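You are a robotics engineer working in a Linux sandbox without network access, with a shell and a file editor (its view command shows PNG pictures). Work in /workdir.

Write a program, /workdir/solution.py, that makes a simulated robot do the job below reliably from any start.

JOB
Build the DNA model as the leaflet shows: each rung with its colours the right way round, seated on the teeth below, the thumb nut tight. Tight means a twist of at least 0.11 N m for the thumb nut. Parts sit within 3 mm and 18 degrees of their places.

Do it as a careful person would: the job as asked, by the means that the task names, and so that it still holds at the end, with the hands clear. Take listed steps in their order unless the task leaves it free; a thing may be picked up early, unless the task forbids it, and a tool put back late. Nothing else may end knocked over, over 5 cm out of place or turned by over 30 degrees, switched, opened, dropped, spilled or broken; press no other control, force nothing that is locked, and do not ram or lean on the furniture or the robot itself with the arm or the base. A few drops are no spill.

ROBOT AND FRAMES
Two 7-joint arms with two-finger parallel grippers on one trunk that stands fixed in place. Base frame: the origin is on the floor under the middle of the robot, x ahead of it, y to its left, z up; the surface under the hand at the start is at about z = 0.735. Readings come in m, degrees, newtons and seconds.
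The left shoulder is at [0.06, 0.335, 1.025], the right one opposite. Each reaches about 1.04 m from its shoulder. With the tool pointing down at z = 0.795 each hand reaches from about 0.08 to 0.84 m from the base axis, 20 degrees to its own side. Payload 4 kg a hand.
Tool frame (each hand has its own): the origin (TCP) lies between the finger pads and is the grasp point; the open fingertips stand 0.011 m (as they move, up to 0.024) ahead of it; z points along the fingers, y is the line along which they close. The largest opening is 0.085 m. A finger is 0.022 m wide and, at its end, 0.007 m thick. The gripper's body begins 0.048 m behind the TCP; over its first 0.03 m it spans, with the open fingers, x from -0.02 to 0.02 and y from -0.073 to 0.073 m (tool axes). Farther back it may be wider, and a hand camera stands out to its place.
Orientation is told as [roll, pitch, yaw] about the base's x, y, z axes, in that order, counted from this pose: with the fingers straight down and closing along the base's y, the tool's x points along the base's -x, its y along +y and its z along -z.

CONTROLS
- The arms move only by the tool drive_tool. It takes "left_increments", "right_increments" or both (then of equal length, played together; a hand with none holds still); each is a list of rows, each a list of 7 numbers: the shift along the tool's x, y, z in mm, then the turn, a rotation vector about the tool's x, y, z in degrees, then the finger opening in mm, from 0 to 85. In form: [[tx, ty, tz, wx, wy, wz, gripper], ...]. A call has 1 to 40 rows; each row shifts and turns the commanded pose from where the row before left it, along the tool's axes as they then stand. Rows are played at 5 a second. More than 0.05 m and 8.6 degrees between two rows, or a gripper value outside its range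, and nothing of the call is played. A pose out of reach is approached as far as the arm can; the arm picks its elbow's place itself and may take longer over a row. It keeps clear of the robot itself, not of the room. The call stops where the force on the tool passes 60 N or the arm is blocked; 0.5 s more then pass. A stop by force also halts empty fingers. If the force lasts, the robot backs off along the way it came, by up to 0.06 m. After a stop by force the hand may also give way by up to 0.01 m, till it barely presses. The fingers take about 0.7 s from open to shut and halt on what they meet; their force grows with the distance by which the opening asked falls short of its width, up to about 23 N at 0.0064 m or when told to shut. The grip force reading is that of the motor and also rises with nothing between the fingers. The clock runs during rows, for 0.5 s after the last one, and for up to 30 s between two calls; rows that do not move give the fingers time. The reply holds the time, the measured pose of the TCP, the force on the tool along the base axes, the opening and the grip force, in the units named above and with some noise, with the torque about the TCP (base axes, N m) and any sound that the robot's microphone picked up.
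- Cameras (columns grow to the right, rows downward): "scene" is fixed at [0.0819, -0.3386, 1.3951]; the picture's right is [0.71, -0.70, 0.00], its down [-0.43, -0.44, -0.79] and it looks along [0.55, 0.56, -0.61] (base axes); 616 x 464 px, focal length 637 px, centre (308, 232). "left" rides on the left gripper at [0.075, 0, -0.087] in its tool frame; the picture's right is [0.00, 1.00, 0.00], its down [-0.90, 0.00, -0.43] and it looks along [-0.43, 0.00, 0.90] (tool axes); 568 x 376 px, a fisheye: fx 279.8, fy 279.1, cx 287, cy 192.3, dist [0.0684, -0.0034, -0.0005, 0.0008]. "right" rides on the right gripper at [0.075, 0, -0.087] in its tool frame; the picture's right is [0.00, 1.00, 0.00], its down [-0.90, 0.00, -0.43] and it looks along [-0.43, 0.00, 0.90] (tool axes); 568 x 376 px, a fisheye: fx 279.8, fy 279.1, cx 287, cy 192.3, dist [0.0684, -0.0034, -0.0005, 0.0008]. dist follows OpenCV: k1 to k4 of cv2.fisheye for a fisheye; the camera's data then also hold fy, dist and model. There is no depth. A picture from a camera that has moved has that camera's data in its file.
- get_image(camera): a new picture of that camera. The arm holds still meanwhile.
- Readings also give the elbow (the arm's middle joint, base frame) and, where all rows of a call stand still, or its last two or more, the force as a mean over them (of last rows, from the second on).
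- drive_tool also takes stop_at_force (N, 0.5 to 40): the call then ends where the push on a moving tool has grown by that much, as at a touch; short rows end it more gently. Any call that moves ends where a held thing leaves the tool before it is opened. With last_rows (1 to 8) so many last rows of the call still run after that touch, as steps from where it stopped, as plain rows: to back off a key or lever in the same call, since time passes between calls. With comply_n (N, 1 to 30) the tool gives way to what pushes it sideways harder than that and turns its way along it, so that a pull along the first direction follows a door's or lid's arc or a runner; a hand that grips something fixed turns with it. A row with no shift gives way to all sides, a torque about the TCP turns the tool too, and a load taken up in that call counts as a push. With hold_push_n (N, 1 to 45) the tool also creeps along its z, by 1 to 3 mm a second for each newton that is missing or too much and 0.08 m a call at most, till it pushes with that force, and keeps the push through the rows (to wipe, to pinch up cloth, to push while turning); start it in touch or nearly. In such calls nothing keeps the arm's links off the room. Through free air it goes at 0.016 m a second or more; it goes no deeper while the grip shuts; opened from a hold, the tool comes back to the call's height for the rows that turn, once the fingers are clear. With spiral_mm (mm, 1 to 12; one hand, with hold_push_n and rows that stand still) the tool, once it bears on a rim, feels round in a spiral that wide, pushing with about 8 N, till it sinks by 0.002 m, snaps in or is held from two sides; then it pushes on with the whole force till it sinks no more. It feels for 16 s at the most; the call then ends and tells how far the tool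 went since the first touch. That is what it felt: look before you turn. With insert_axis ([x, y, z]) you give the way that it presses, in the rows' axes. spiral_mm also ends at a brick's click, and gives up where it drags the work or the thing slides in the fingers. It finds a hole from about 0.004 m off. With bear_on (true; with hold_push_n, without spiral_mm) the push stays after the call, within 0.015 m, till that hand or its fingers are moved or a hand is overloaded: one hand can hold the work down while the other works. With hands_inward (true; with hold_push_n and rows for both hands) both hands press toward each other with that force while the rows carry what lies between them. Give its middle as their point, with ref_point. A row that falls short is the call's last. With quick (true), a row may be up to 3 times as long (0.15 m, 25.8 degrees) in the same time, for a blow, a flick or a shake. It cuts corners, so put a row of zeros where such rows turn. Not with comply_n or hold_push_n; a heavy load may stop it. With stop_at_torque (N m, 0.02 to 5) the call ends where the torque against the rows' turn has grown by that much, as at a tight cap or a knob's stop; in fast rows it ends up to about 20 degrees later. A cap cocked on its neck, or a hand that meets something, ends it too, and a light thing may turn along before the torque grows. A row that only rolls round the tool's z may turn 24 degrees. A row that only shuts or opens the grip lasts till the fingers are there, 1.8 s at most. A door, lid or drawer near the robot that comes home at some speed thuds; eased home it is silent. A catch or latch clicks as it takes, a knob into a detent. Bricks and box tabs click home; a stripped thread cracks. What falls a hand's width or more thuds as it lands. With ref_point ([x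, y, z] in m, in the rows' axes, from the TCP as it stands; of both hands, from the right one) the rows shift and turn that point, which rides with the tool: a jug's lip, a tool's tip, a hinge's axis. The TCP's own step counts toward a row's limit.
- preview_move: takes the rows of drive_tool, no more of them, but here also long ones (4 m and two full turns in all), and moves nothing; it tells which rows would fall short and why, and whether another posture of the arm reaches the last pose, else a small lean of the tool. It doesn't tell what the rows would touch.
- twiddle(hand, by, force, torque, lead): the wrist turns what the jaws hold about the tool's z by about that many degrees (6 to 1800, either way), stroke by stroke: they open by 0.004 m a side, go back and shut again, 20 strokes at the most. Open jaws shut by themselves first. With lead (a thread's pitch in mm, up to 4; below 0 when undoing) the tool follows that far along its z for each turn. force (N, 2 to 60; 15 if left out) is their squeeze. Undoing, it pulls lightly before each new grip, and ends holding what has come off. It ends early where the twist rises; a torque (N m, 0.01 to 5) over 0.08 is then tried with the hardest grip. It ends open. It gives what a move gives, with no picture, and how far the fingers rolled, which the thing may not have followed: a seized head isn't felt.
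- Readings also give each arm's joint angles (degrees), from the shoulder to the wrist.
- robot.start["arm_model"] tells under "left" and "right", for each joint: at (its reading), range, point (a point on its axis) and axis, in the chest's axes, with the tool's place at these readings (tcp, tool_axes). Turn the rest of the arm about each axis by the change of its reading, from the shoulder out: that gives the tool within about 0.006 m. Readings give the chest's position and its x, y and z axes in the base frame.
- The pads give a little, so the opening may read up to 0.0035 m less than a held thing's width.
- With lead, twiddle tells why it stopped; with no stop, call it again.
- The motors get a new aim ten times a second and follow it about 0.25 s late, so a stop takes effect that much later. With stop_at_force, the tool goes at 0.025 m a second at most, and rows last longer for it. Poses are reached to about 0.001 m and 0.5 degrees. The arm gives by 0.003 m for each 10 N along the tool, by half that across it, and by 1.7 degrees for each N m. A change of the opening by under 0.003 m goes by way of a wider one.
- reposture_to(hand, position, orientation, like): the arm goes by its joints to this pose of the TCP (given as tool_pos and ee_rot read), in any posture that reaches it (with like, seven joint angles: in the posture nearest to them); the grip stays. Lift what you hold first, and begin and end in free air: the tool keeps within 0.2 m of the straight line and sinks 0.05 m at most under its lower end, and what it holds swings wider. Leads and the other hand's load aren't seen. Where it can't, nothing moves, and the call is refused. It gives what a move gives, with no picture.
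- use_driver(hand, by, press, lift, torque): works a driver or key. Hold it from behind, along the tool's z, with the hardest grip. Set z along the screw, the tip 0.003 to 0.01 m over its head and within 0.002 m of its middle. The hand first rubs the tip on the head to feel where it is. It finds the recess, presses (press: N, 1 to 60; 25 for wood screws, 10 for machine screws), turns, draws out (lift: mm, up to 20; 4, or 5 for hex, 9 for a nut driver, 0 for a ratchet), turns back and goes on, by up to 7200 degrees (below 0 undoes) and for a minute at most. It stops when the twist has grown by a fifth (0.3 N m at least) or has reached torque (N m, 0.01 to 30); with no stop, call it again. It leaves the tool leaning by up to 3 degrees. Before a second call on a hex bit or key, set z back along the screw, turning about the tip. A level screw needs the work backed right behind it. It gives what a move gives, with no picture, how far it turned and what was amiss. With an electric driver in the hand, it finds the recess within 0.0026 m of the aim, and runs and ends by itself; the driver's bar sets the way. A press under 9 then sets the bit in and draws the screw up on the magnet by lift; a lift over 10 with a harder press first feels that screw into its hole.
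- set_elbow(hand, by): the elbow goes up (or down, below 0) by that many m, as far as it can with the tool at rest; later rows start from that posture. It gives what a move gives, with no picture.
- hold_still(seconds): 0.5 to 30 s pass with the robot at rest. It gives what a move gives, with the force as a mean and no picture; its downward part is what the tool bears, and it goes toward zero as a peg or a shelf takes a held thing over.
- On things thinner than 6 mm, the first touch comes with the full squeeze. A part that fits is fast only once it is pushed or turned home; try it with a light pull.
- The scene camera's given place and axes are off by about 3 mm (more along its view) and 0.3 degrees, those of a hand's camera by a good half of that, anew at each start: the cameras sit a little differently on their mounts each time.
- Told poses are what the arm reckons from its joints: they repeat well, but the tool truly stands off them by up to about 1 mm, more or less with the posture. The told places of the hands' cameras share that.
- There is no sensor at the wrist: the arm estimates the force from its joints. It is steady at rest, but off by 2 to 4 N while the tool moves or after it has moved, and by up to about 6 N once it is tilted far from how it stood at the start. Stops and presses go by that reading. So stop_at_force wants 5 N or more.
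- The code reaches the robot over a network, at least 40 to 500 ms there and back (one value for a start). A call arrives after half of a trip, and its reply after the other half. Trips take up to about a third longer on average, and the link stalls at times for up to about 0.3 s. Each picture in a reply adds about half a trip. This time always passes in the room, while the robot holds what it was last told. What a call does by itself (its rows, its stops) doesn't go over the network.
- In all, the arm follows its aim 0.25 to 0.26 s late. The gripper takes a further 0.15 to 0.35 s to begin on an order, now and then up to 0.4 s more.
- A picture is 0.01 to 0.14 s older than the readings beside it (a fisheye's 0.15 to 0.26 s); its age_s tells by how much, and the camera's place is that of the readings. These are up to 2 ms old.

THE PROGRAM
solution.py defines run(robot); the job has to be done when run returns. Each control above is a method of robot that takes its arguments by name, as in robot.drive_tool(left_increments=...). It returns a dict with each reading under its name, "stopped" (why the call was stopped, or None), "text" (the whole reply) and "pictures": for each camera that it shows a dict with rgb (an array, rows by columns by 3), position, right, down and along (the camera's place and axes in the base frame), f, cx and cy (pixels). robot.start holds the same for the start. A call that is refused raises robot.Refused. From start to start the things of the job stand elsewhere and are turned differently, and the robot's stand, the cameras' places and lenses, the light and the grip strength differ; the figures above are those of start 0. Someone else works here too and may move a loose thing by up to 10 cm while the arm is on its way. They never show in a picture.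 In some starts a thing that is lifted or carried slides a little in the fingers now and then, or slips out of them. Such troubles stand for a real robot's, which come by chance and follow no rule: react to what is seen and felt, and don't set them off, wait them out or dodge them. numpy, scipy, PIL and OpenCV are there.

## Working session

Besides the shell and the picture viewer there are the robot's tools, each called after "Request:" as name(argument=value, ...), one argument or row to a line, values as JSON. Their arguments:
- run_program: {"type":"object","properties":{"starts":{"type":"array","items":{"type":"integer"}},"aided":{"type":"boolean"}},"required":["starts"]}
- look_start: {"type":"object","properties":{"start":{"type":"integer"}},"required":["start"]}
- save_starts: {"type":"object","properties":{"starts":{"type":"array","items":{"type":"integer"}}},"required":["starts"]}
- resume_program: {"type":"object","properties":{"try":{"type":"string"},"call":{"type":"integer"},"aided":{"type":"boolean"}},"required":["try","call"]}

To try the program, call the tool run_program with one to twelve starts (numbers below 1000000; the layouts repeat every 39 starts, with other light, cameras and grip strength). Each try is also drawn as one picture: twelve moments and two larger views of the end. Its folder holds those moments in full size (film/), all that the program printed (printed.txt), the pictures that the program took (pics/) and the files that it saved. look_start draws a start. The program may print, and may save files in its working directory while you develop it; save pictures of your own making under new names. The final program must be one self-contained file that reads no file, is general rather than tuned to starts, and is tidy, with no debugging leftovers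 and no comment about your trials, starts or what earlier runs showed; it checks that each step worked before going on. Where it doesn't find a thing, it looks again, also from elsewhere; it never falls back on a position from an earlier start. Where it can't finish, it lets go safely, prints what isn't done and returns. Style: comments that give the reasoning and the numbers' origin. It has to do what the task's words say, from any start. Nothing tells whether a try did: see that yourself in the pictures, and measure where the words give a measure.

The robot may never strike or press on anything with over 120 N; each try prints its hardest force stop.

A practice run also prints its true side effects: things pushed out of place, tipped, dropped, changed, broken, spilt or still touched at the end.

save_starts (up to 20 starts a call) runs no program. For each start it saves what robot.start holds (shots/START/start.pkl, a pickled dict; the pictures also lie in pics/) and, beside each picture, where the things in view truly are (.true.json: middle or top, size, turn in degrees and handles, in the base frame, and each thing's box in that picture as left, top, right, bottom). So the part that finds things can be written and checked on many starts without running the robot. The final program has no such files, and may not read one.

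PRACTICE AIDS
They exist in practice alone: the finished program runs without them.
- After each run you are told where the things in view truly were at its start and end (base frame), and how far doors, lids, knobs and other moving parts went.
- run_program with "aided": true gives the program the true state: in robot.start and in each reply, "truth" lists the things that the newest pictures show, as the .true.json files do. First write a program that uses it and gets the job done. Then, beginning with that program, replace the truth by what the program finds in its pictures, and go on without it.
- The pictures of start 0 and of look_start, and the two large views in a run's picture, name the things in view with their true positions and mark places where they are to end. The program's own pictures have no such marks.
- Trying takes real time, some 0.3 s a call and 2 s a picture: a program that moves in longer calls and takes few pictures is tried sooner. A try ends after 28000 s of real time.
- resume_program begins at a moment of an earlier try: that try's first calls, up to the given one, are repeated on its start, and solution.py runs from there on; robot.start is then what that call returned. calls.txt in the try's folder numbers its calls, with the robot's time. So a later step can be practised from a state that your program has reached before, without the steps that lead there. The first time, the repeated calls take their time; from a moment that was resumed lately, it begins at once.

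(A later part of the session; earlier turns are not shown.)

```bash
cd /workdir; for s in 3 4 1 2; do echo "=== $s"; grep -E "base merit|hold base|stroke|nut [0-9]|BUILD|ENOUGH|SETBACK" runs/028_start$s/log.txt | cut -c1-170; done
```

```text
=== 3
 135.7 nut 18 [629.9, 105.1, 950.0, 0.0, 0.0, 0.0] 0.99 gap 6.6 [('helix', [0.629, 0.106, 0.842], 176.0), ('thumb', [0.629, 0.106, 0.95], -59.0)]
 140.2 base merit 1.04 r 0.044 gap 0.0142
 160.2 hold base [630.0, 56.3, 780.1, 180.0, 36.0, -90.0] [0.4 0.5 1. ] [-10.2  -4.5  19.9]
 167.7 nut 20 [629.8, 105.4, 949.7, 0.0, -0.0, -0.0] 1.0 gap 6.3 [('helix', [0.629, 0.106, 0.842], 176.0), ('thumb', [0.629, 0.106, 0.95], -59.0)]
 182.9 stroke 140 False [629.2, 105.8, 969.9, 179.9, 0.1, -106.0] 0.0296 [0.5 2.2 1.2] 0.1 61.6 [-10.3, -4.5, 20.1]
 196.2 stroke 140 False [629.3, 105.8, 969.4, 179.6, -0.1, -105.8] 0.0296 [ 1.2  1.7 -0.1] 0.04 61.8 [-9.2, -4.2, 20.0]
 208.8 stroke 140 False [629.3, 105.7, 970.0, 179.7, -0.2, -106.0] 0.0299 [2.9 1.  3. ] -0.02 62.1 [-8.9, -4.1, 19.6]
 224.0 stroke 140 False [629.9, 105.5, 966.6, 179.8, -0.3, -106.3] 0.0299 [-3.3  2.1 -0.7] 0.01 62.6 [-7.8, -1.5, 18.4]
 237.2 stroke 140 False [630.5, 105.7, 969.7, 179.8, -0.1, -106.2] 0.0299 [3.  3.1 4.2] 0.01 62.8 [-8.1, -1.5, 19.5]
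 251.1 stroke 115 False [630.3, 105.7, 964.9, 179.8, 0.0, -80.8] 0.0296 [ 1.6  1.4 -1. ] 0.1 38.7 [-8.3, -1.7, 20.0]
 258.2 nut 22 [631.4, 106.4, 946.8, -0.0, 0.0, 0.0] 0.99 gap 3.4 [('helix', [0.631, 0.108, 0.842], 174.0), ('thumb', [0.631, 0.108, 0.947], 168.0)]
 272.5 stroke 140 False [630.9, 106.6, 966.9, 179.8, 0.1, -106.2] 0.0296 [-2.9  1.7 -0.5] -0.07 63.4 [-8.7, -1.7, 19.2]
 284.9 stroke 140 False [631.0, 106.9, 967.1, 179.5, -0.1, -106.1] 0.0292 [-1.6  1.2  2.8] -0.02 63.3 [-8.2, -1.2, 19.2]
 298.0 stroke 140 False [630.9, 106.6, 963.0, 179.7, -0.2, -105.8] 0.0289 [-4.1  0.6 -1.8] -0.07 62.7 [-7.8, -1.4, 19.1]
 310.9 stroke 140 False [631.4, 106.3, 964.4, 179.8, 0.2, -105.7] 0.0292 [-1.6  1.6 -0.3] 0.02 62.8 [-7.3, -1.5, 18.6]
 323.7 stroke 140 False [631.6, 107.0, 964.7, 179.7, 0.0, -106.0] 0.0296 [-2.2  0.8 -0.5] 0.06 63.2 [-7.1, -1.7, 18.7]
 336.1 stroke 140 False [631.9, 107.5, 964.9, 179.7, -0.1, -106.0] 0.0296 [0.7 2.6 3.2] 0.04 63.1 [-6.4, -1.2, 19.4]
 344.7 nut 24 [632.1, 107.5, 943.5, 0.0, -0.0, -0.0] 0.99 gap 0.2 [('helix', [0.632, 0.108, 0.842], 173.0), ('thumb', [0.632, 0.108, 0.944], 8.0)]
 358.8 stroke 140 False [631.5, 107.3, 963.6, 179.8, 0.2, -105.8] 0.0299 [-1.6  2.3 -0.3] -0.03 62.7 [-5.6, -1.1, 19.2]
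 372.0 stroke 140 False [632.0, 108.3, 962.6, 179.6, -0.4, -105.6] 0.0299 [-0.5  2.1 -1.2] -0.06 63.0 [-5.3, -0.3, 19.0]
 384.6 stroke 139 False [632.0, 108.2, 962.0, 179.7, 0.0, -104.4] 0.0292 [ 0.5  0.2 -0.7] 0.14 61.9 [-4.9, -0.5, 19.0]
 393.3 stroke 0 True [632.3, 108.2, 962.2, 180.0, -0.1, 34.7] 0.0296 [-0.2 -1.2 -1.5] 0.68 -67.3 [-4.9, -0.8, 19.3]
 400.5 nut 26 [632.5, 107.3, 942.5, -0.0, 0.0, 0.0] 0.97 gap -0.6 [('helix', [0.632, 0.109, 0.842], 173.0), ('thumb', [0.632, 0.109, 0.943], -62.0)]
 410.0 stroke 0 True [633.9, 108.0, 962.7, 179.8, -0.5, 35.2] 0.0292 [ 5.1 -0.9 -0.7] 0.54 -67.9 [-5.0, 0.3, 19.5]
 417.8 nut 28 [634.8, 108.4, 941.6, -0.0, 0.0, 0.0] 0.98 gap -1.5 [('helix', [0.635, 0.109, 0.842], 169.0), ('thumb', [0.635, 0.109, 0.943], -66.0)]
 427.9 stroke 2 True [635.6, 108.9, 961.2, 179.8, -0.5, 33.6] 0.0296 [ 0.8 -0.7  0.1] 0.71 -65.8 [-4.6, 0.9, 18.8]
 434.9 nut 30 [636.1, 108.3, 942.3, 0.0, -0.0, 0.0] 0.98 gap -0.8 [('helix', [0.636, 0.11, 0.842], 168.0), ('thumb', [0.636, 0.11, 0.943], -67.0)]
 446.3 stroke 2 True [635.6, 108.4, 963.7, 179.7, -0.1, 33.7] 0.0292 [ 1.1 -0.6 -0.7] 0.57 -65.3 [-4.7, 0.7, 19.9]
 453.5 nut 32 [637.2, 108.9, 942.5, -0.0, 0.0, 0.0] 0.99 gap -0.7 [('helix', [0.637, 0.11, 0.842], 167.0), ('thumb', [0.637, 0.11, 0.943], -68.0)]
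 466.3 BUILD the part could not be brought into a good grip True
=== 4
 184.8 nut 18 [485.9, 158.4, 949.3, 0.0, -0.0, -0.0] 0.98 gap 6.0 [('helix', [0.486, 0.159, 0.842], -170.0), ('thumb', [0.486, 0.159, 0.95], -149.0)]
 190.8 base merit 1.015 r 0.044 gap 0.0143
 207.3 hold base [448.5, 126.3, 779.9, -180.0, 36.0, -140.0] [ 0.3 -0.   0.6] [ 0.7 -6.7 20.2]
 218.5 nut 20 [486.0, 158.5, 949.2, 0.0, -0.0, -0.0] 0.98 gap 6.1 [('helix', [0.486, 0.159, 0.842], -170.0), ('thumb', [0.486, 0.159, 0.95], -149.0)]
 234.8 stroke 140 False [485.8, 158.7, 969.2, -180.0, 0.2, -136.2] 0.0295 [-3.8  0.   3.9] 0.04 72.8 [-1.2, -5.8, 19.1]
 249.6 stroke 67 False [485.7, 158.7, 967.5, 179.9, 0.1, -62.5] 0.0295 [-3.  -1.1 -0.1] 0.11 10.7 [-1.1, -6.2, 20.1]
 261.5 stroke 140 False [485.3, 158.5, 967.6, -179.8, 0.0, -136.0] 0.0293 [-5.5 -1.4  0.7] 0.19 73.3 [0.3, -5.3, 19.7]
 275.1 stroke 83 False [486.0, 158.8, 968.5, -179.8, 0.2, -78.6] 0.0293 [-2.  -0.9 -0.4] 0.07 24.8 [-0.4, -5.6, 20.3]
 286.2 stroke 40 False [484.5, 159.6, 967.2, -179.5, -0.1, -36.2] 0.0293 [ 1.6  1.7 -0.9] 0.14 -10.9 [-0.4, -5.6, 20.5]
 296.4 stroke 54 False [485.5, 158.9, 967.2, -179.9, 0.2, -50.0] 0.03 [ 0.8 -0.1  0.2] 0.06 1.5 [0.7, -5.9, 20.7]
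 304.4 nut 22 [486.2, 158.6, 947.2, 0.0, -0.0, -0.0] 0.95 gap 4.2 [('helix', [0.486, 0.159, 0.842], -170.0), ('thumb', [0.486, 0.159, 0.948], 11.0)]
 320.9 stroke 140 False [484.8, 158.2, 967.4, 179.9, 0.0, -136.0] 0.03 [-5.4 -1.   3.8] -0.13 74.8 [1.6, -6.4, 19.3]
 336.0 stroke 140 False [483.8, 157.3, 965.4, -179.9, -0.5, -136.3] 0.03 [-5.9 -1.9  0.3] 0.06 75.2 [0.8, -5.0, 20.2]
 351.8 stroke 140 False [484.0, 157.5, 965.7, -179.8, -0.5, -136.4] 0.0295 [-6.9 -2.5  0.2] 0.0 75.4 [0.4, -2.7, 19.9]
 366.6 stroke 140 False [484.2, 158.6, 966.0, -179.7, -0.4, -135.8] 0.0293 [-2.6 -3.6  1. ] 0.05 75.1 [2.4, -1.0, 18.9]
 380.3 stroke 51 False [487.2, 159.7, 966.0, -179.5, -0.1, -46.9] 0.0293 [0.8 0.7 0.2] 0.1 -0.3 [1.8, -2.5, 19.1]
 390.9 stroke 78 False [486.7, 161.5, 964.6, 179.8, 0.2, -73.5] 0.0293 [-0.5  1.9 -0.4] 0.23 22.7 [0.8, -4.2, 21.1]
 399.0 nut 24 [487.8, 160.2, 945.0, 0.0, -0.0, -0.0] 0.96 gap 1.9 [('helix', [0.487, 0.161, 0.842], -169.0), ('thumb', [0.487, 0.161, 0.946], 5.0)]
 415.3 stroke 140 False [487.7, 161.2, 965.1, -179.8, 0.1, -136.4] 0.03 [ 1.4  2.1 -0.3] 0.16 75.8 [2.9, -3.7, 18.4]
 430.4 stroke 140 False [488.8, 161.7, 963.5, 179.7, 0.2, -135.6] 0.03 [0.2 2.3 0.3] 0.12 74.9 [4.6, -2.8, 19.6]
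 444.0 stroke 58 False [487.5, 161.5, 964.0, 179.7, 0.3, -54.0] 0.03 [-2.4  3.2 -0.4] -0.07 6.4 [3.2, -2.9, 20.4]
 457.5 stroke 140 False [488.4, 161.6, 964.2, 179.7, 0.0, -135.8] 0.03 [ 0.2  1.4 -0.1] 0.17 75.5 [2.5, -3.3, 20.4]
 471.9 stroke 140 False [489.2, 161.3, 963.4, 179.8, 0.3, -135.6] 0.03 [-0.3  4.2  3.2] 0.18 75.4 [4.5, -1.9, 20.1]
 484.0 stroke 28 False [486.4, 161.8, 961.8, 180.0, 0.1, -23.3] 0.0295 [ 0.9  1.9 -1.4] 0.05 -19.3 [4.2, -2.2, 20.7]
 492.4 nut 26 [488.3, 160.0, 943.3, -0.0, 0.0, 0.0] 0.96 gap 0.2 [('helix', [0.488, 0.161, 0.842], -169.0), ('thumb', [0.488, 0.161, 0.943], 45.0)]
 512.4 stroke 140 False [486.7, 158.7, 963.4, -180.0, 0.0, -136.3] 0.0295 [-7.3  3.   0. ] -0.02 76.6 [4.7, -1.7, 20.5]
 525.0 stroke 54 False [490.1, 157.6, 964.3, 180.0, -0.1, -48.2] 0.0295 [-2.4 -1.7 -1.3] 0.72 2.5 [5.2, -1.5, 20.1]
 533.4 stroke 1 True [488.1, 160.5, 963.0, -179.7, 0.1, 3.6] 0.03 [ 0.6 -0.9 -1. ] 0.43 -41.7 [5.0, -1.8, 20.4]
 542.5 nut 28 [488.5, 159.9, 942.7, 0.0, -0.0, -0.0] 0.91 gap -0.5 [('helix', [0.488, 0.161, 0.842], -170.0), ('thumb', [0.488, 0.161, 0.943], -149.0)]
 555.1 stroke 1 True [488.3, 160.4, 963.0, 180.0, 0.2, 4.6] 0.03 [-1.3 -1.3 -0.2] 0.55 -42.0 [5.3, -2.0, 19.7]
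 563.9 nut 30 [488.4, 159.8, 942.6, 0.0, -0.0, -0.0] 0.92 gap -0.5 [('helix', [0.488, 0.161, 0.842], -170.0), ('thumb', [0.488, 0.161, 0.943], -149.0)]
 576.8 stroke 0 True [488.4, 160.4, 963.3, -179.8, 0.0, 4.8] 0.03 [-0.8 -1.1 -0.6] 0.47 -42.2 [4.8, -1.8, 20.1]
 585.6 nut 32 [488.4, 159.7, 943.1, 0.0, -0.0, -0.0] 0.92 gap -0.2 [('helix', [0.488, 0.161, 0.842], -170.0), ('thumb', [0.488, 0.161, 0.943], -149.0)]
 598.1 stroke 0 True [487.1, 160.1, 963.6, 180.0, 0.1, 5.0] 0.03 [ 0.  -0.6 -0.8] 0.63 -42.1 [5.7, -1.1, 19.4]
 607.1 nut 34 [488.5, 160.0, 942.0, 0.0, -0.0, -0.0] 0.93 gap -1.2 [('helix', [0.488, 0.161, 0.842], -170.0), ('thumb', [0.488, 0.161, 0.943], -149.0)]
 623.1 BUILD the part could not be brought into a good grip True
=== 1
 159.8 nut 18 [650.6, 140.8, 950.2, 0.0, -0.0, -0.0] 1.0 gap 6.9 [('helix', [0.65, 0.141, 0.842], 176.0), ('thumb', [0.65, 0.141, 0.95], -77.0)]
 164.5 base merit 1.04 r 0.044 gap 0.0142
 186.1 hold base [651.4, 92.1, 780.0, 180.0, 36.0, -90.0] [-0.1 -0.5  0.2] [-6.5 -7.4 20. ]
 194.2 nut 20 [651.2, 141.0, 950.7, 0.0, 0.0, 0.0] 0.98 gap 7.3 [('helix', [0.65, 0.141, 0.842], 176.0), ('thumb', [0.65, 0.141, 0.95], -77.0)]
 208.1 stroke 140 False [651.8, 140.3, 971.2, -179.8, 0.1, -106.3] 0.0301 [-1.2  3.4  3.8] -0.05 66.9 [-4.9, -4.3, 19.5]
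 219.4 stroke 22 False [650.9, 141.5, 970.0, -179.5, 0.4, 12.1] 0.0294 [ 0.   1.8 -1.2] 0.02 -44.1 [-5.2, -3.5, 20.3]
 229.3 stroke 140 False [652.7, 141.6, 970.4, -179.7, 0.3, -105.8] 0.0294 [3.5 2.  0.8] 0.09 67.1 [-5.4, -3.5, 20.9]
 242.2 stroke 140 False [653.5, 141.4, 968.3, -179.7, 0.4, -106.1] 0.0291 [ 4.3  1.6 -4.7] 0.11 67.5 [-3.2, -2.9, 19.4]
 256.2 stroke 140 False [653.7, 143.1, 971.3, -179.9, 0.3, -105.8] 0.0291 [6.4 1.2 1.2] 0.09 68.0 [-3.5, -2.5, 20.3]
 269.8 stroke 140 False [653.7, 142.4, 968.3, 179.8, 0.2, -105.8] 0.0291 [7.  1.6 0.6] -0.05 68.4 [-4.4, -2.4, 21.7]
 278.3 nut 22 [654.6, 144.7, 948.0, 0.0, 0.0, -0.0] 0.97 gap 4.7 [('helix', [0.654, 0.145, 0.842], 172.0), ('thumb', [0.654, 0.145, 0.948], -120.0)]
 293.0 stroke 140 False [653.7, 144.7, 967.3, -179.6, -0.1, -106.3] 0.0291 [-2.3  2.2 -0.2] 0.08 68.7 [-2.2, 0.4, 20.2]
 308.4 stroke 140 False [654.8, 143.6, 965.9, 179.9, 0.1, -106.0] 0.0294 [-1.9 -1.9 -1.4] 0.09 68.9 [-2.5, 0.7, 19.3]
 321.6 stroke 140 False [654.6, 143.8, 967.0, -180.0, 0.0, -106.2] 0.0294 [-2.   3.   1.9] -0.06 69.1 [-3.0, 0.1, 19.7]
 336.6 stroke 132 False [653.9, 144.2, 966.7, -179.6, 0.0, -98.2] 0.0301 [ 1.2  0.8 -1.1] -0.04 61.6 [-2.9, 0.5, 19.3]
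 349.3 stroke 140 False [654.6, 145.4, 965.9, -179.8, 0.1, -106.0] 0.0294 [-1.7  3.3 -1.8] 0.06 69.2 [-1.7, -0.4, 19.9]
 362.4 stroke 140 False [653.9, 144.6, 965.8, -179.9, 0.0, -106.1] 0.0291 [ 1.8  0.9 -0.3] 0.02 68.9 [-1.1, 0.1, 20.7]
 371.1 nut 24 [655.1, 145.2, 945.2, 0.0, 0.0, 0.0] 0.97 gap 1.8 [('helix', [0.654, 0.145, 0.842], 172.0), ('thumb', [0.654, 0.145, 0.945], 86.0)]
 384.9 stroke 140 False [653.9, 144.3, 965.1, -180.0, 0.0, -106.3] 0.0288 [-4.2  0.2  3.2] 0.03 69.3 [-1.1, 0.4, 18.6]
 399.2 stroke 141 False [653.4, 142.4, 964.2, -179.8, -0.4, -106.5] 0.0288 [-2.2 -1.8 -0.3] 0.04 69.8 [-2.4, -0.5, 20.4]
 412.4 stroke 140 False [653.9, 144.8, 964.4, -179.8, 0.0, -106.4] 0.0291 [-3.4 -0.3  3.8] 0.09 69.2 [-2.1, 0.2, 21.0]
 424.1 stroke 78 False [655.2, 144.4, 962.7, -179.8, -0.3, -42.9] 0.0294 [ 0.5 -0.7 -0.2] 0.51 9.8 [-2.2, 0.9, 18.4]
 432.0 stroke 1 True [654.4, 145.7, 964.3, 180.0, -0.1, 34.3] 0.0301 [-0.4 -0.6  0.1] 0.22 -61.5 [-1.3, 0.8, 19.7]
 439.9 nut 26 [655.5, 145.4, 943.4, 0.0, -0.0, -0.0] 0.96 gap -0.0 [('helix', [0.654, 0.146, 0.842], 171.0), ('thumb', [0.654, 0.146, 0.943], -81.0)]
 450.3 stroke 1 True [654.7, 145.7, 963.5, 180.0, -0.1, 33.7] 0.0301 [ 1.7  0.8 -0.9] 0.33 -60.8 [0.2, 1.9, 18.5]
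 457.8 nut 28 [655.9, 145.8, 943.1, 0.0, -0.0, -0.0] 0.96 gap -0.2 [('helix', [0.655, 0.146, 0.842], 171.0), ('thumb', [0.655, 0.146, 0.943], -82.0)]
 468.9 stroke 0 True [655.4, 146.3, 961.8, 180.0, 0.4, 34.3] 0.0301 [-0.1 -1.9  0.4] 0.2 -60.9 [-0.7, 1.8, 20.2]
 476.6 nut 30 [656.7, 145.9, 943.3, 0.0, -0.0, -0.0] 0.98 gap 0.0 [('helix', [0.656, 0.146, 0.842], 170.0), ('thumb', [0.656, 0.146, 0.943], -83.0)]
 487.1 stroke 1 True [655.8, 146.3, 964.6, -179.7, 0.4, 33.4] 0.0301 [-2.8  3.4  0.2] 0.28 -59.8 [-0.5, 1.8, 18.9]
 494.6 nut 32 [656.8, 146.0, 943.3, 0.0, -0.0, -0.0] 0.96 gap -0.0 [('helix', [0.656, 0.146, 0.842], 170.0), ('thumb', [0.656, 0.146, 0.943], -83.0)]
 507.6 BUILD the part could not be brought into a good grip True
=== 2
 185.6 SETBACK the part slipped
 244.2 SETBACK the nut is not to be seen on the rod
 398.0 nut 44 [573.2, 144.0, 950.0, 0.0, -0.0, -0.0] 0.98 gap 6.4 [('helix', [0.573, 0.144, 0.842], -20.0), ('thumb', [0.573, 0.144, 0.95], -109.0)]
 402.7 base merit 1.015 r 0.044 gap 0.0142
 422.9 hold base [582.4, 95.4, 780.3, 180.0, 36.0, -80.0] [ 0.6 -0.2  0.4] [-6.5 -5.3 19.8]
 431.4 nut 46 [573.2, 143.8, 950.1, 0.0, -0.0, -0.0] 0.99 gap 6.4 [('helix', [0.573, 0.144, 0.842], -20.0), ('thumb', [0.573, 0.144, 0.95], -109.0)]
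 446.6 stroke 140 False [572.7, 143.1, 969.5, 179.8, -0.2, -106.1] 0.0299 [-7.5 -5.   1.5] -0.02 54.2 [-6.2, -8.7, 20.2]
 460.7 stroke 140 False [572.4, 142.5, 970.2, 179.9, -0.2, -106.0] 0.0296 [-3.  -2.6  4.3] -0.07 54.2 [-6.0, -7.1, 20.0]
 474.4 stroke 140 False [572.6, 142.3, 966.5, -180.0, -0.3, -106.1] 0.0296 [-1.  -6.2  1.1] 0.05 54.1 [-8.0, -7.3, 20.1]
 488.3 stroke 140 False [572.2, 141.4, 970.8, -179.7, -0.3, -106.0] 0.0292 [-0.3 -3.7  9.2] -0.09 54.0 [-6.5, -7.5, 20.0]
 502.7 stroke 140 False [572.7, 142.7, 964.8, 179.7, -0.1, -106.2] 0.0292 [-0.8 -7.2 -0.1] -0.12 54.3 [-5.6, -6.2, 20.1]
 516.9 stroke 140 False [572.3, 142.2, 968.2, 179.9, 0.0, -106.2] 0.0296 [-0.9 -3.8  0.7] -0.02 54.6 [-6.8, -6.2, 19.8]
 526.8 nut 48 [573.5, 144.4, 947.2, 0.0, 0.0, 0.0] 0.98 gap 3.5 [('helix', [0.573, 0.145, 0.842], -20.0), ('thumb', [0.573, 0.145, 0.947], 94.0)]
 541.7 stroke 140 False [573.1, 144.5, 966.5, -180.0, 0.4, -106.3] 0.0296 [-3.8 -4.2  1.8] -0.03 54.6 [-6.8, -7.0, 19.8]
 554.7 stroke 140 False [573.7, 145.0, 966.6, 179.9, 0.1, -106.0] 0.0299 [-5.4  2.3  0.3] -0.05 54.1 [-5.2, -6.6, 20.0]
 567.8 stroke 140 False [573.4, 144.5, 966.3, -180.0, -0.2, -106.3] 0.0299 [-3.1  2.4  3.8] 0.03 54.8 [-6.2, -7.7, 19.7]
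 581.8 stroke 140 False [573.5, 144.3, 964.8, 179.7, 0.0, -106.3] 0.0299 [-3.  -1.9 -0.1] -0.05 54.8 [-6.1, -6.9, 20.4]
 595.4 stroke 140 False [573.4, 144.4, 964.9, 179.8, 0.2, -105.7] 0.0296 [-3.2 -3.5  0.7] 0.01 54.2 [-5.5, -6.0, 18.2]
 608.9 stroke 140 False [573.2, 144.4, 964.9, -180.0, 0.0, -106.2] 0.0292 [-5.6 -1.8  6. ] -0.02 54.8 [-3.8, -5.4, 19.6]
 619.1 nut 50 [574.2, 144.7, 945.0, 0.0, 0.0, 0.0] 0.97 gap 1.1 [('helix', [0.573, 0.145, 0.842], -20.0), ('thumb', [0.573, 0.145, 0.944], -64.0)]
 633.3 stroke 140 False [574.1, 144.1, 963.7, 179.9, 0.1, -106.1] 0.0292 [-4.8 -2.4  1.2] -0.08 54.7 [-3.9, -4.3, 21.1]
 646.7 stroke 140 False [573.9, 144.1, 964.4, 179.7, -0.1, -106.3] 0.0292 [-6.7 -1.6 -0.4] -0.16 55.4 [-4.3, -4.4, 20.0]
 659.1 stroke 113 False [573.9, 143.7, 964.1, 179.7, 0.1, -78.0] 0.0299 [-3.9 -2.   0.5] 0.34 29.9 [-4.8, -4.8, 20.3]
 668.6 stroke 2 True [574.4, 144.9, 962.2, -179.9, -0.2, 32.8] 0.0296 [ 0.4 -0.9  0. ] 0.01 -69.0 [-6.2, -5.5, 19.1]
 676.7 nut 52 [574.7, 145.1, 942.9, 0.0, -0.0, -0.0] 0.97 gap -0.9 [('helix', [0.574, 0.145, 0.842], -21.0), ('thumb', [0.574, 0.145, 0.943], -109.0)]
 688.4 stroke 4 True [574.2, 145.2, 964.0, -179.9, 0.2, 30.0] 0.0292 [-0.9 -2.3  2.6] 0.12 -66.0 [-6.5, -6.2, 19.7]
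 696.5 nut 54 [575.3, 145.2, 943.6, 0.0, -0.0, -0.0] 0.98 gap -0.4 [('helix', [0.574, 0.145, 0.842], -21.0), ('thumb', [0.574, 0.145, 0.943], -108.0)]
 707.5 stroke 6 False [575.4, 145.7, 964.4, -179.6, 0.1, 28.7] 0.0292 [-2.1 -2.8  1.1] 0.06 -64.3 [-5.4, -6.3, 20.3]
 713.7 stroke 4 True [574.3, 145.1, 963.4, -179.8, 0.1, 30.4] 0.0296 [-2.7 -1.4  1.8] 0.17 -65.6 [-4.8, -6.6, 21.1]
 721.6 nut 56 [575.3, 145.3, 942.9, 0.0, -0.0, -0.0] 0.98 gap -1.2 [('helix', [0.575, 0.146, 0.842], -22.0), ('thumb', [0.575, 0.146, 0.943], -111.0)]
 732.7 stroke 1 True [575.3, 145.6, 964.0, 180.0, -0.1, 33.3] 0.0296 [ 0.3 -0.2  1.1] 0.26 -68.0 [-5.4, -4.3, 20.8]
 740.6 nut 58 [575.9, 145.1, 944.5, 0.0, 0.0, -0.0] 0.95 gap 0.2 [('helix', [0.575, 0.146, 0.842], -22.0), ('thumb', [0.575, 0.146, 0.943], -111.0)]
 752.0 stroke 2 True [575.5, 145.3, 964.4, 179.8, 0.0, 32.5] 0.0296 [-1.6 -2.6  1.9] 0.27 -66.3 [-2.2, -4.2, 19.5]
 760.1 nut 60 [576.4, 145.8, 943.4, 0.0, -0.0, -0.0] 0.97 gap -0.9 [('helix', [0.576, 0.146, 0.842], -23.0), ('thumb', [0.576, 0.146, 0.943], -112.0)]
 771.7 stroke 1 True [575.7, 145.6, 963.7, -179.9, 0.0, 33.7] 0.0299 [-2.9 -1.8  1.6] 0.06 -67.0 [-3.3, -4.1, 19.6]
 779.6 nut 62 [577.2, 146.2, 943.1, 0.0, -0.0, -0.0] 0.98 gap -1.1 [('helix', [0.577, 0.146, 0.842], -24.0), ('thumb', [0.577, 0.146, 0.943], -112.0)]
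 794.2 BUILD the nut is not to be seen on the rod True
```

```bash
cd /workdir; for r in 023 024 025 026; do echo "=== $r"; ls runs/${r}_start259; cat runs/${r}_start259/printed.txt | cut -c1-200 | head -90; done
```

```text
=== 023
calls.txt
film
film.png
pics
printed.txt
solution.py
start 2003.7 None None
   left [0.441, 0.0847, 0.9644] [-0.2, 0.1, 149.9] [-2.2, -1.8, 2.1] [0.36, -0.19, 0.1]
   right [0.4854, 0.0374, 0.7794] [-0.5, -45.1, 130.5] [-1.6, -0.4, 11.7] [0.02, 0.05, -0.12]
   T [('green ', (0.44, 0.085, 0.926), 26.0), ('helix ', (0.439, 0.085, 0.842), 41.0), ('thumb ', (0.439, 0.085, 0.944), 100.0)]
twiddle 2052.8 the twist at the wrist rose to the torque asked for 401.0
   left [0.4389, 0.0888, 0.9609] [-0.2, -0.6, 161.2] [-3.3, -4.1, -0.6] [0.58, -0.3, 0.08]
   right [0.4858, 0.0359, 0.7789] [-0.4, -45.0, 130.4] [0.2, -3.9, 4.8] [-0.14, -0.26, -0.11]
89]
right_ee_rot: [-0.4, -45.0, 130.4]
right_force: [0.2, -3.9, 4.8]
right_mean force: [0.19, -4.03, 4.5]
right_wrist_torque: [-0.14, -0.26, -0.11]
right_gripper_width: 0.0
right_grip_force: 25.5
right_joint angles: [0.2, 70.9, -42.1, 70.3, -3.6, 61.0, -70.1]
right_elbow: [0.4561, -0.3361, 1.166]
chest position: [0.0001, -0.0, 1.025]
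chest axes: [[1.0, 0.0, 0.0], [0.0, 1.0, 0.0001], [0.0, -0.0001, 1.0]]
fingers rolled: 401.0
strokes: 5
stopped: the twist at the wrist rose to the torque asked for
   T [('green ', (0.44, 0.089, 0.926), 4.0), ('helix ', (0.44, 0.089, 0.842), 31.0), ('thumb ', (0.44, 0.089, 0.943), 88.0)]
=== 024
calls.txt
film
film.png
pics
printed.txt
solution.py
start 2003.7 None None
   left [0.441, 0.0847, 0.9644] [-0.2, 0.1, 149.9] [-2.2, -1.8, 2.1] [0.36, -0.19, 0.1]
   right [0.4854, 0.0374, 0.7794] [-0.5, -45.1, 130.5] [-1.6, -0.4, 11.7] [0.02, 0.05, -0.12]
   T [('green ', (0.44, 0.085, 0.926), 26.0), ('helix ', (0.439, 0.085, 0.842), 41.0), ('thumb ', (0.439, 0.085, 0.944), 100.0)]
pressed 2006.7 None None
   left [0.4409, 0.0846, 0.9645] [-0.2, 0.2, 149.9] [-1.4, -2.1, 1.9] [0.43, -0.17, 0.09]
   right [0.4854, 0.0373, 0.7794] [-0.7, -45.2, 130.6] [-1.3, -2.2, 16.3] [0.13, 0.11, -0.18]
twiddle 2066.4 the twist at the wrist rose to the torque asked for 429.0
   left [0.4366, 0.0803, 0.9621] [0.0, -0.1, 130.7] [-1.1, -2.8, 0.1] [0.3, -0.13, 0.05]
   right [0.4862, 0.036, 0.7795] [-0.5, -45.2, 130.5] [0.7, -3.8, 5.6] [0.0, -0.07, -0.11]
   T [('green ', (0.437, 0.08, 0.926), -1.0), ('helix ', (0.437, 0.08, 0.842), 26.0), ('thumb ', (0.437, 0.08, 0.943), -12.0)]
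=== 025
calls.txt
film
film.png
pics
printed.txt
solution.py
start L [441.0, 84.7, 964.4] 149.9 [-2.2, -1.8, 2.1] Tz 0.1 | R [-1.6, -0.4, 11.7] | stand [439.0, 85.0, 842.0] 41.0 t0 nut [439.0, 85.0, 944.0] 100.0 t0 top 26.0 rel 59.0
tw 200.0 None L [431.2, 87.7, 963.2] 130.0 [-1.7, -4.8, -0.5] Tz 0.0 | R [1.2, -1.3, 11.9] | stand [439.0, 87.0, 842.0] 40.0 t0 nut [439.0, 87.0, 943.0] -141.0 t0 top 25.0 rel 179.0
grip L [431.8, 85.0, 963.3] -165.2 [-0.3, -5.4, -1.9] Tz 0.03 | R [0.0, 0.3, 11.8] | stand [439.0, 87.0, 842.0] 40.0 t0 nut [439.0, 87.0, 943.0] -142.0 t0 top 25.0 rel 178.0
  roll L [431.5, 86.7, 963.5] 179.9 [0.3, -4.2, -0.7] Tz 0.02 | R [0.4, 0.5, 11.7] | stand [439.0, 87.0, 842.0] 40.0 t0 nut [439.0, 87.0, 943.0] -157.0 t0 top 25.0 rel 163.0
  roll L [431.6, 88.2, 963.5] 164.9 [-1.0, -1.4, -0.1] Tz 0.01 | R [-1.1, 0.3, 13.1] | stand [438.0, 86.0, 842.0] 40.0 t0 nut [438.0, 86.0, 943.0] -172.0 t0 top 25.0 rel 148.0
  roll L [431.8, 89.4, 963.8] 150.1 [-1.3, -1.5, 1.9] Tz 0.15 | R [-0.3, -1.1, 12.9] | stand [438.0, 86.0, 842.0] 40.0 t0 nut [438.0, 86.0, 943.0] 173.0 t0 top 25.0 rel 133.0
  roll L [432.2, 89.8, 964.0] 135.2 [2.4, -1.7, 2.6] Tz 0.15 | R [-0.4, -1.4, 12.7] | stand [438.0, 86.0, 842.0] 40.0 t1 nut [437.0, 85.0, 943.0] 158.0 t1 top 25.0 rel 118.0
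  roll L [432.8, 89.6, 964.0] 120.2 [1.8, -0.7, 3.3] Tz 0.02 | R [-1.6, -1.4, 13.4] | stand [437.0, 85.0, 843.0] 41.0 t1 nut [436.0, 84.0, 944.0] 143.0 t1 top 25.0 rel 102.0
  roll L [433.3, 89.6, 964.2] 105.3 [0.7, 0.2, 1.1] Tz 0.34 | R [-2.1, -1.2, 14.5] | stand [437.0, 85.0, 843.0] 41.0 t1 nut [436.0, 83.0, 944.0] 128.0 t1 top 25.0 rel 87.0
grip L [431.6, 85.2, 963.9] -165.4 [0.5, -5.5, -1.9] Tz 0.1 | R [-1.2, -0.4, 13.3] | stand [438.0, 87.0, 842.0] 41.0 t0 nut [438.0, 87.0, 943.0] 128.0 t0 top 25.0 rel 87.0
  roll L [431.5, 86.7, 963.7] 179.7 [-1.9, -4.8, 3.5] Tz 0.11 | R [-0.9, -0.6, 12.4] | stand [438.0, 87.0, 842.0] 41.0 t0 nut [438.0, 87.0, 943.0] 113.0 t0 top 25.0 rel 72.0
  roll L [431.7, 88.4, 963.6] 164.6 [0.6, -4.1, 1.4] Tz 0.1 | R [-1.0, -0.1, 12.3] | stand [438.0, 87.0, 842.0] 41.0 t0 nut [438.0, 87.0, 943.0] 98.0 t0 top 24.0 rel 57.0
  roll L [432.4, 90.0, 963.6] 150.4 [2.1, -1.9, 2.4] Tz 0.37 | R [-1.8, -2.2, 13.8] | stand [439.0, 86.0, 842.0] 39.0 t0 nut [439.0, 86.0, 943.0] 92.0 t0 top 22.0 rel 53.0
  roll L [432.4, 90.7, 964.3] 135.4 [0.7, 0.4, 0.5] Tz 0.37 | R [-1.3, -4.4, 14.2] | stand [440.0, 85.0, 843.0] 38.0 t1 nut [440.0, 83.0, 944.0] 91.0 t1 top 21.0 rel 53.0
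  roll L [433.2, 90.9, 965.5] 120.1 [2.1, 1.3, 6.0] Tz 0.29 | R [-0.5, -4.3, 15.7] | stand [440.0, 82.0, 844.0] 39.0 t2 nut [441.0, 79.0, 945.0] 91.0 t2 top 22.0 rel 52.0
  roll L [428.4, 89.0, 961.1] 107.1 [-3.0, 0.2, -1.7] Tz 0.11 | R [1.1, -3.6, 3.2] | stand [443.0, 78.0, 846.0] 43.0 t6 nut [449.0, 71.0, 946.0] 108.0 t6 top 27.0 rel 65.0
grip L [429.9, 86.1, 963.8] -164.9 [1.4, -4.8, 1.0] Tz -0.06 | R [0.0, -2.1, 4.5] | stand [436.0, 87.0, 842.0] 42.0 t0 nut [436.0, 88.0, 943.0] 93.0 t0 top 26.0 rel 51.0
  roll L [429.8, 88.8, 963.3] -179.3 [-3.1, -4.7, 1.5] Tz 0.34 | R [0.1, -2.1, 2.1] | stand [436.0, 89.0, 842.0] 27.0 t0 nut [436.0, 89.0, 943.0] 79.0 t0 top 12.0 rel 52.0
  roll L [429.1, 88.9, 963.4] 165.3 [-3.1, -4.2, 3.3] Tz 0.28 | R [1.0, -1.9, 2.7] | stand [435.0, 88.0, 842.0] 12.0 t0 nut [435.0, 88.0, 943.0] 64.0 t0 top -3.0 rel 52.0
  roll L [430.0, 89.4, 963.2] 150.5 [-2.1, -1.0, 4.2] Tz 0.26 | R [1.3, -1.2, 2.2] | stand [435.0, 87.0, 842.0] -2.0 t0 nut [435.0, 87.0, 943.0] 49.0 t0 top -17.0 rel 51.0
  roll L [428.6, 88.7, 963.2] 135.5 [-5.1, -4.6, 2.3] Tz 0.29 | R [0.6, -1.0, 1.9] | stand [433.0, 85.0, 842.0] -17.0 t0 nut [433.0, 85.0, 943.0] 35.0 t0 top -32.0 rel 52.0
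  roll L [429.9, 88.7, 963.1] 120.7 [-2.8, -4.0, 2.7] Tz 0.38 | R [1.6, -1.1, 1.8] | stand [433.0, 84.0, 842.0] -31.0 t0 nut [433.0, 84.0, 943.0] 21.0 t0 top -46.0 rel 52.0
  roll L [429.6, 88.5, 963.0] 105.5 [-3.6, -2.1, 2.2] Tz 0.19 | R [-0.4, -2.6, 1.7] | stand [431.0, 83.0, 842.0] -45.0 t0 nut [431.0, 83.0, 943.0] 6.0 t0 top -60.0 rel 51.0
=== 026
calls.txt
film
film.png
pics
printed.txt
solution.py
{'name': 'thumb nut', 'centre': [0.439, 0.085, 0.944], 'size': [0.03, 0.03, 0.014], 'yaw': 100.0, 'tilt': 0, 'foot_top_z': [0.937, 0.951]}
start [441.0, 84.7, 964.4] 149.9 [-2.2, -1.8, 2.1] Tz 0.1 | R 0.7794 [-1.6, -0.4, 11.7] -0.12 | st 41.0 t0 nut [439, 85, 944] top -15.0 rel 59.0  
bear [440.8, 84.6, 964.6] 149.9 [-0.9, -2.8, 1.4] Tz 0.12 | R 0.7794 [-2.1, -2.9, 20.1] -0.14 | st 41.0 t0 nut [439, 85, 944] top -15.0 rel 59.0  
p_force: 26.0
right_joint angles: [0.1, 71.1, -42.3, 70.3, -3.7, 60.9, -69.8]
right_elbow: [0.4569, -0.3371, 1.1649]
right joints allow a turn about the tool's z of: [130.0, -280.0]
chest position: [-0.0002, 0.0001, 1.025]
chest axes: [[1.0, 0.0, 0.0004], [0.0, 1.0, 0.0001], [-0.0004, -0.0001, 1.0]]
run [439.6, 85.5, 963.3] 69.9 [0.5, -4.1, 1.7] Tz 0.02 | R 0.7794 [-1.6, -2.2, 19.3] 0.0 | st 41.0 t0 nut [439, 85, 944] top -15.0 rel -79.0  
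run [439.5, 85.3, 964.1] 70.1 [-2.5, -2.8, 1.3] Tz 0.11 | R 0.7794 [-2.3, -2.6, 19.0] -0.14 | st 41.0 t0 nut [439, 85, 943] top -15.0 rel 140.0  
grip [439.2, 84.7, 964.3] -150.2 [-2.8, -6.2, -0.2] Tz 0.1 | R 0.7794 [-1.4, -2.8, 20.0] -0.08 | st 41.0 t0 nut [439, 85, 943] top -15.0 rel 140.0  
 roll [439.2, 84.7, 964.3] -160.1 [-1.8, -7.3, 1.5] Tz 0.16 | R 0.7794 [-1.2, -2.1, 20.0] -0.02 | st 41.0 t0 nut [439, 85, 943] top -15.0 rel 130.0  
 roll [439.2, 84.8, 964.3] -170.1 [-2.5, -7.5, 1.6] Tz 0.0 | R 0.7794 [-1.2, -2.2, 19.7] -0.02 | st 41.0 t0 nut [439, 85, 943] top -15.0 rel 120.0  
 roll [439.2, 84.8, 964.2] 180.0 [-0.8, -8.9, 0.1] Tz 0.01 | R 0.7794 [-1.8, -2.5, 19.9] -0.07 | st 41.0 t0 nut [439, 85, 943] top -15.0 rel 110.0  
 roll [439.2, 84.8, 964.2] 170.1 [-2.6, -6.3, 0.1] Tz 0.0 | R 0.7794 [-1.9, -1.8, 20.1] -0.03 | st 41.0 t0 nut [439, 85, 943] top -15.0 rel 101.0  
 roll [439.2, 84.9, 964.2] 160.1 [-0.4, -6.2, -0.9] Tz 0.2 | R 0.7794 [-2.2, -2.3, 20.3] -0.1 | st 41.0 t0 nut [439, 85, 943] top -15.0 rel 90.0  
 roll [439.2, 84.9, 964.1] 149.8 [-1.9, -5.6, 0.1] Tz 0.1 | R 0.7794 [-2.1, -2.2, 20.4] -0.11 | st 41.0 t0 nut [439, 85, 943] top -15.0 rel 80.0  
 roll [439.2, 84.9, 964.1] 139.9 [-0.9, -5.4, 2.1] Tz 0.02 | R 0.7794 [-1.8, -2.2, 19.8] -0.06 | st 41.0 t0 nut [439, 85, 943] top -15.0 rel 70.0  
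 roll [439.2, 84.9, 964.1] 135.7 [0.3, -7.3, -0.4] Tz 0.04 | R 0.7794 [-1.6, -2.6, 19.9] -0.09 | st 41.0 t0 nut [439, 85, 943] top -15.0 rel 66.0  
 roll [439.2, 84.9, 964.0] 131.7 [0.0, -4.9, -0.1] Tz 0.17 | R 0.7794 [-1.4, -2.6, 19.8] -0.05 | st 41.0 t0 nut [439, 85, 943] top -16.0 rel 62.0  
 roll [439.2, 85.0, 964.0] 128.0 [0.8, -6.2, -0.7] Tz 0.08 | R 0.7794 [-1.4, -2.7, 20.1] -0.04 | st 41.0 t0 nut [439, 85, 943] top -16.0 rel 58.0  
 roll [439.2, 85.0, 964.0] 124.1 [-1.2, -3.9, 1.2] Tz 0.12 | R 0.7794 [-1.3, -2.9, 20.9] -0.05 | st 41.0 t0 nut [439, 85, 943] top -16.0 rel 55.0  
 roll [439.1, 85.3, 964.0] 120.7 [-2.3, -3.2, 0.9] Tz 0.39 | R 0.7794 [-1.4, -3.1, 21.2] -0.08 | st 41.0 t0 nut [439, 85, 943] top -16.0 rel 53.0  
 roll [439.4, 85.0, 964.1] 116.5 [-0.4, -1.8, 1.0] Tz 0.38 | R 0.7793 [-1.6, -3.1, 20.5] -0.09 | st 41.0 t0 nut [440, 85, 943] top -16.0 rel 53.0  
 roll [439.5, 84.8, 964.1] 112.4 [-0.9, -0.6, 0.7] Tz 0.39 | R 0.7794 [-1.5, -3.1, 20.9] -0.08 | st 41.0 t0 nut [440, 85, 943] top -16.0 rel 53.0  
open [439.3, 84.8, 963.8] 149.9 [-1.3, -4.0, 0.8] Tz 0.03 | R 0.7794 [-2.3, -2.9, 20.1] -0.16 | st 41.0 t0 nut [439, 85, 943] top -16.0 rel 53.0  
tw 0.25 8.0 [438.8, 85.2, 964.2] 140.4 [-0.4, -3.9, -0.2] Tz -0.06 | R 0.7794 [-2.3, -2.3, 20.5] -0.13 | st 41.0 t0 nut [439, 85, 943] top -16.0 rel 56.0  the twist at the wrist rose to the torque ask
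open [439.8, 85.2, 962.8] 150.4 [-0.1, -2.5, 0.3] Tz 0.14 | R 0.7794 [-2.0, -2.1, 20.8] -0.11 | st 41.0 t0 nut [439, 85, 943] top -16.0 rel 56.0  
tw 0.4 18.0 [438.4, 85.9, 964.2] 131.5 [-3.3, -2.3, -0.8] Tz 0.11 | R 0.7794 [-3.3, -2.0, 20.8] -0.22 | st 41.0 t0 nut [439, 85, 943] top -16.0 rel 56.0  the twist at the wrist rose to the torque aske
```

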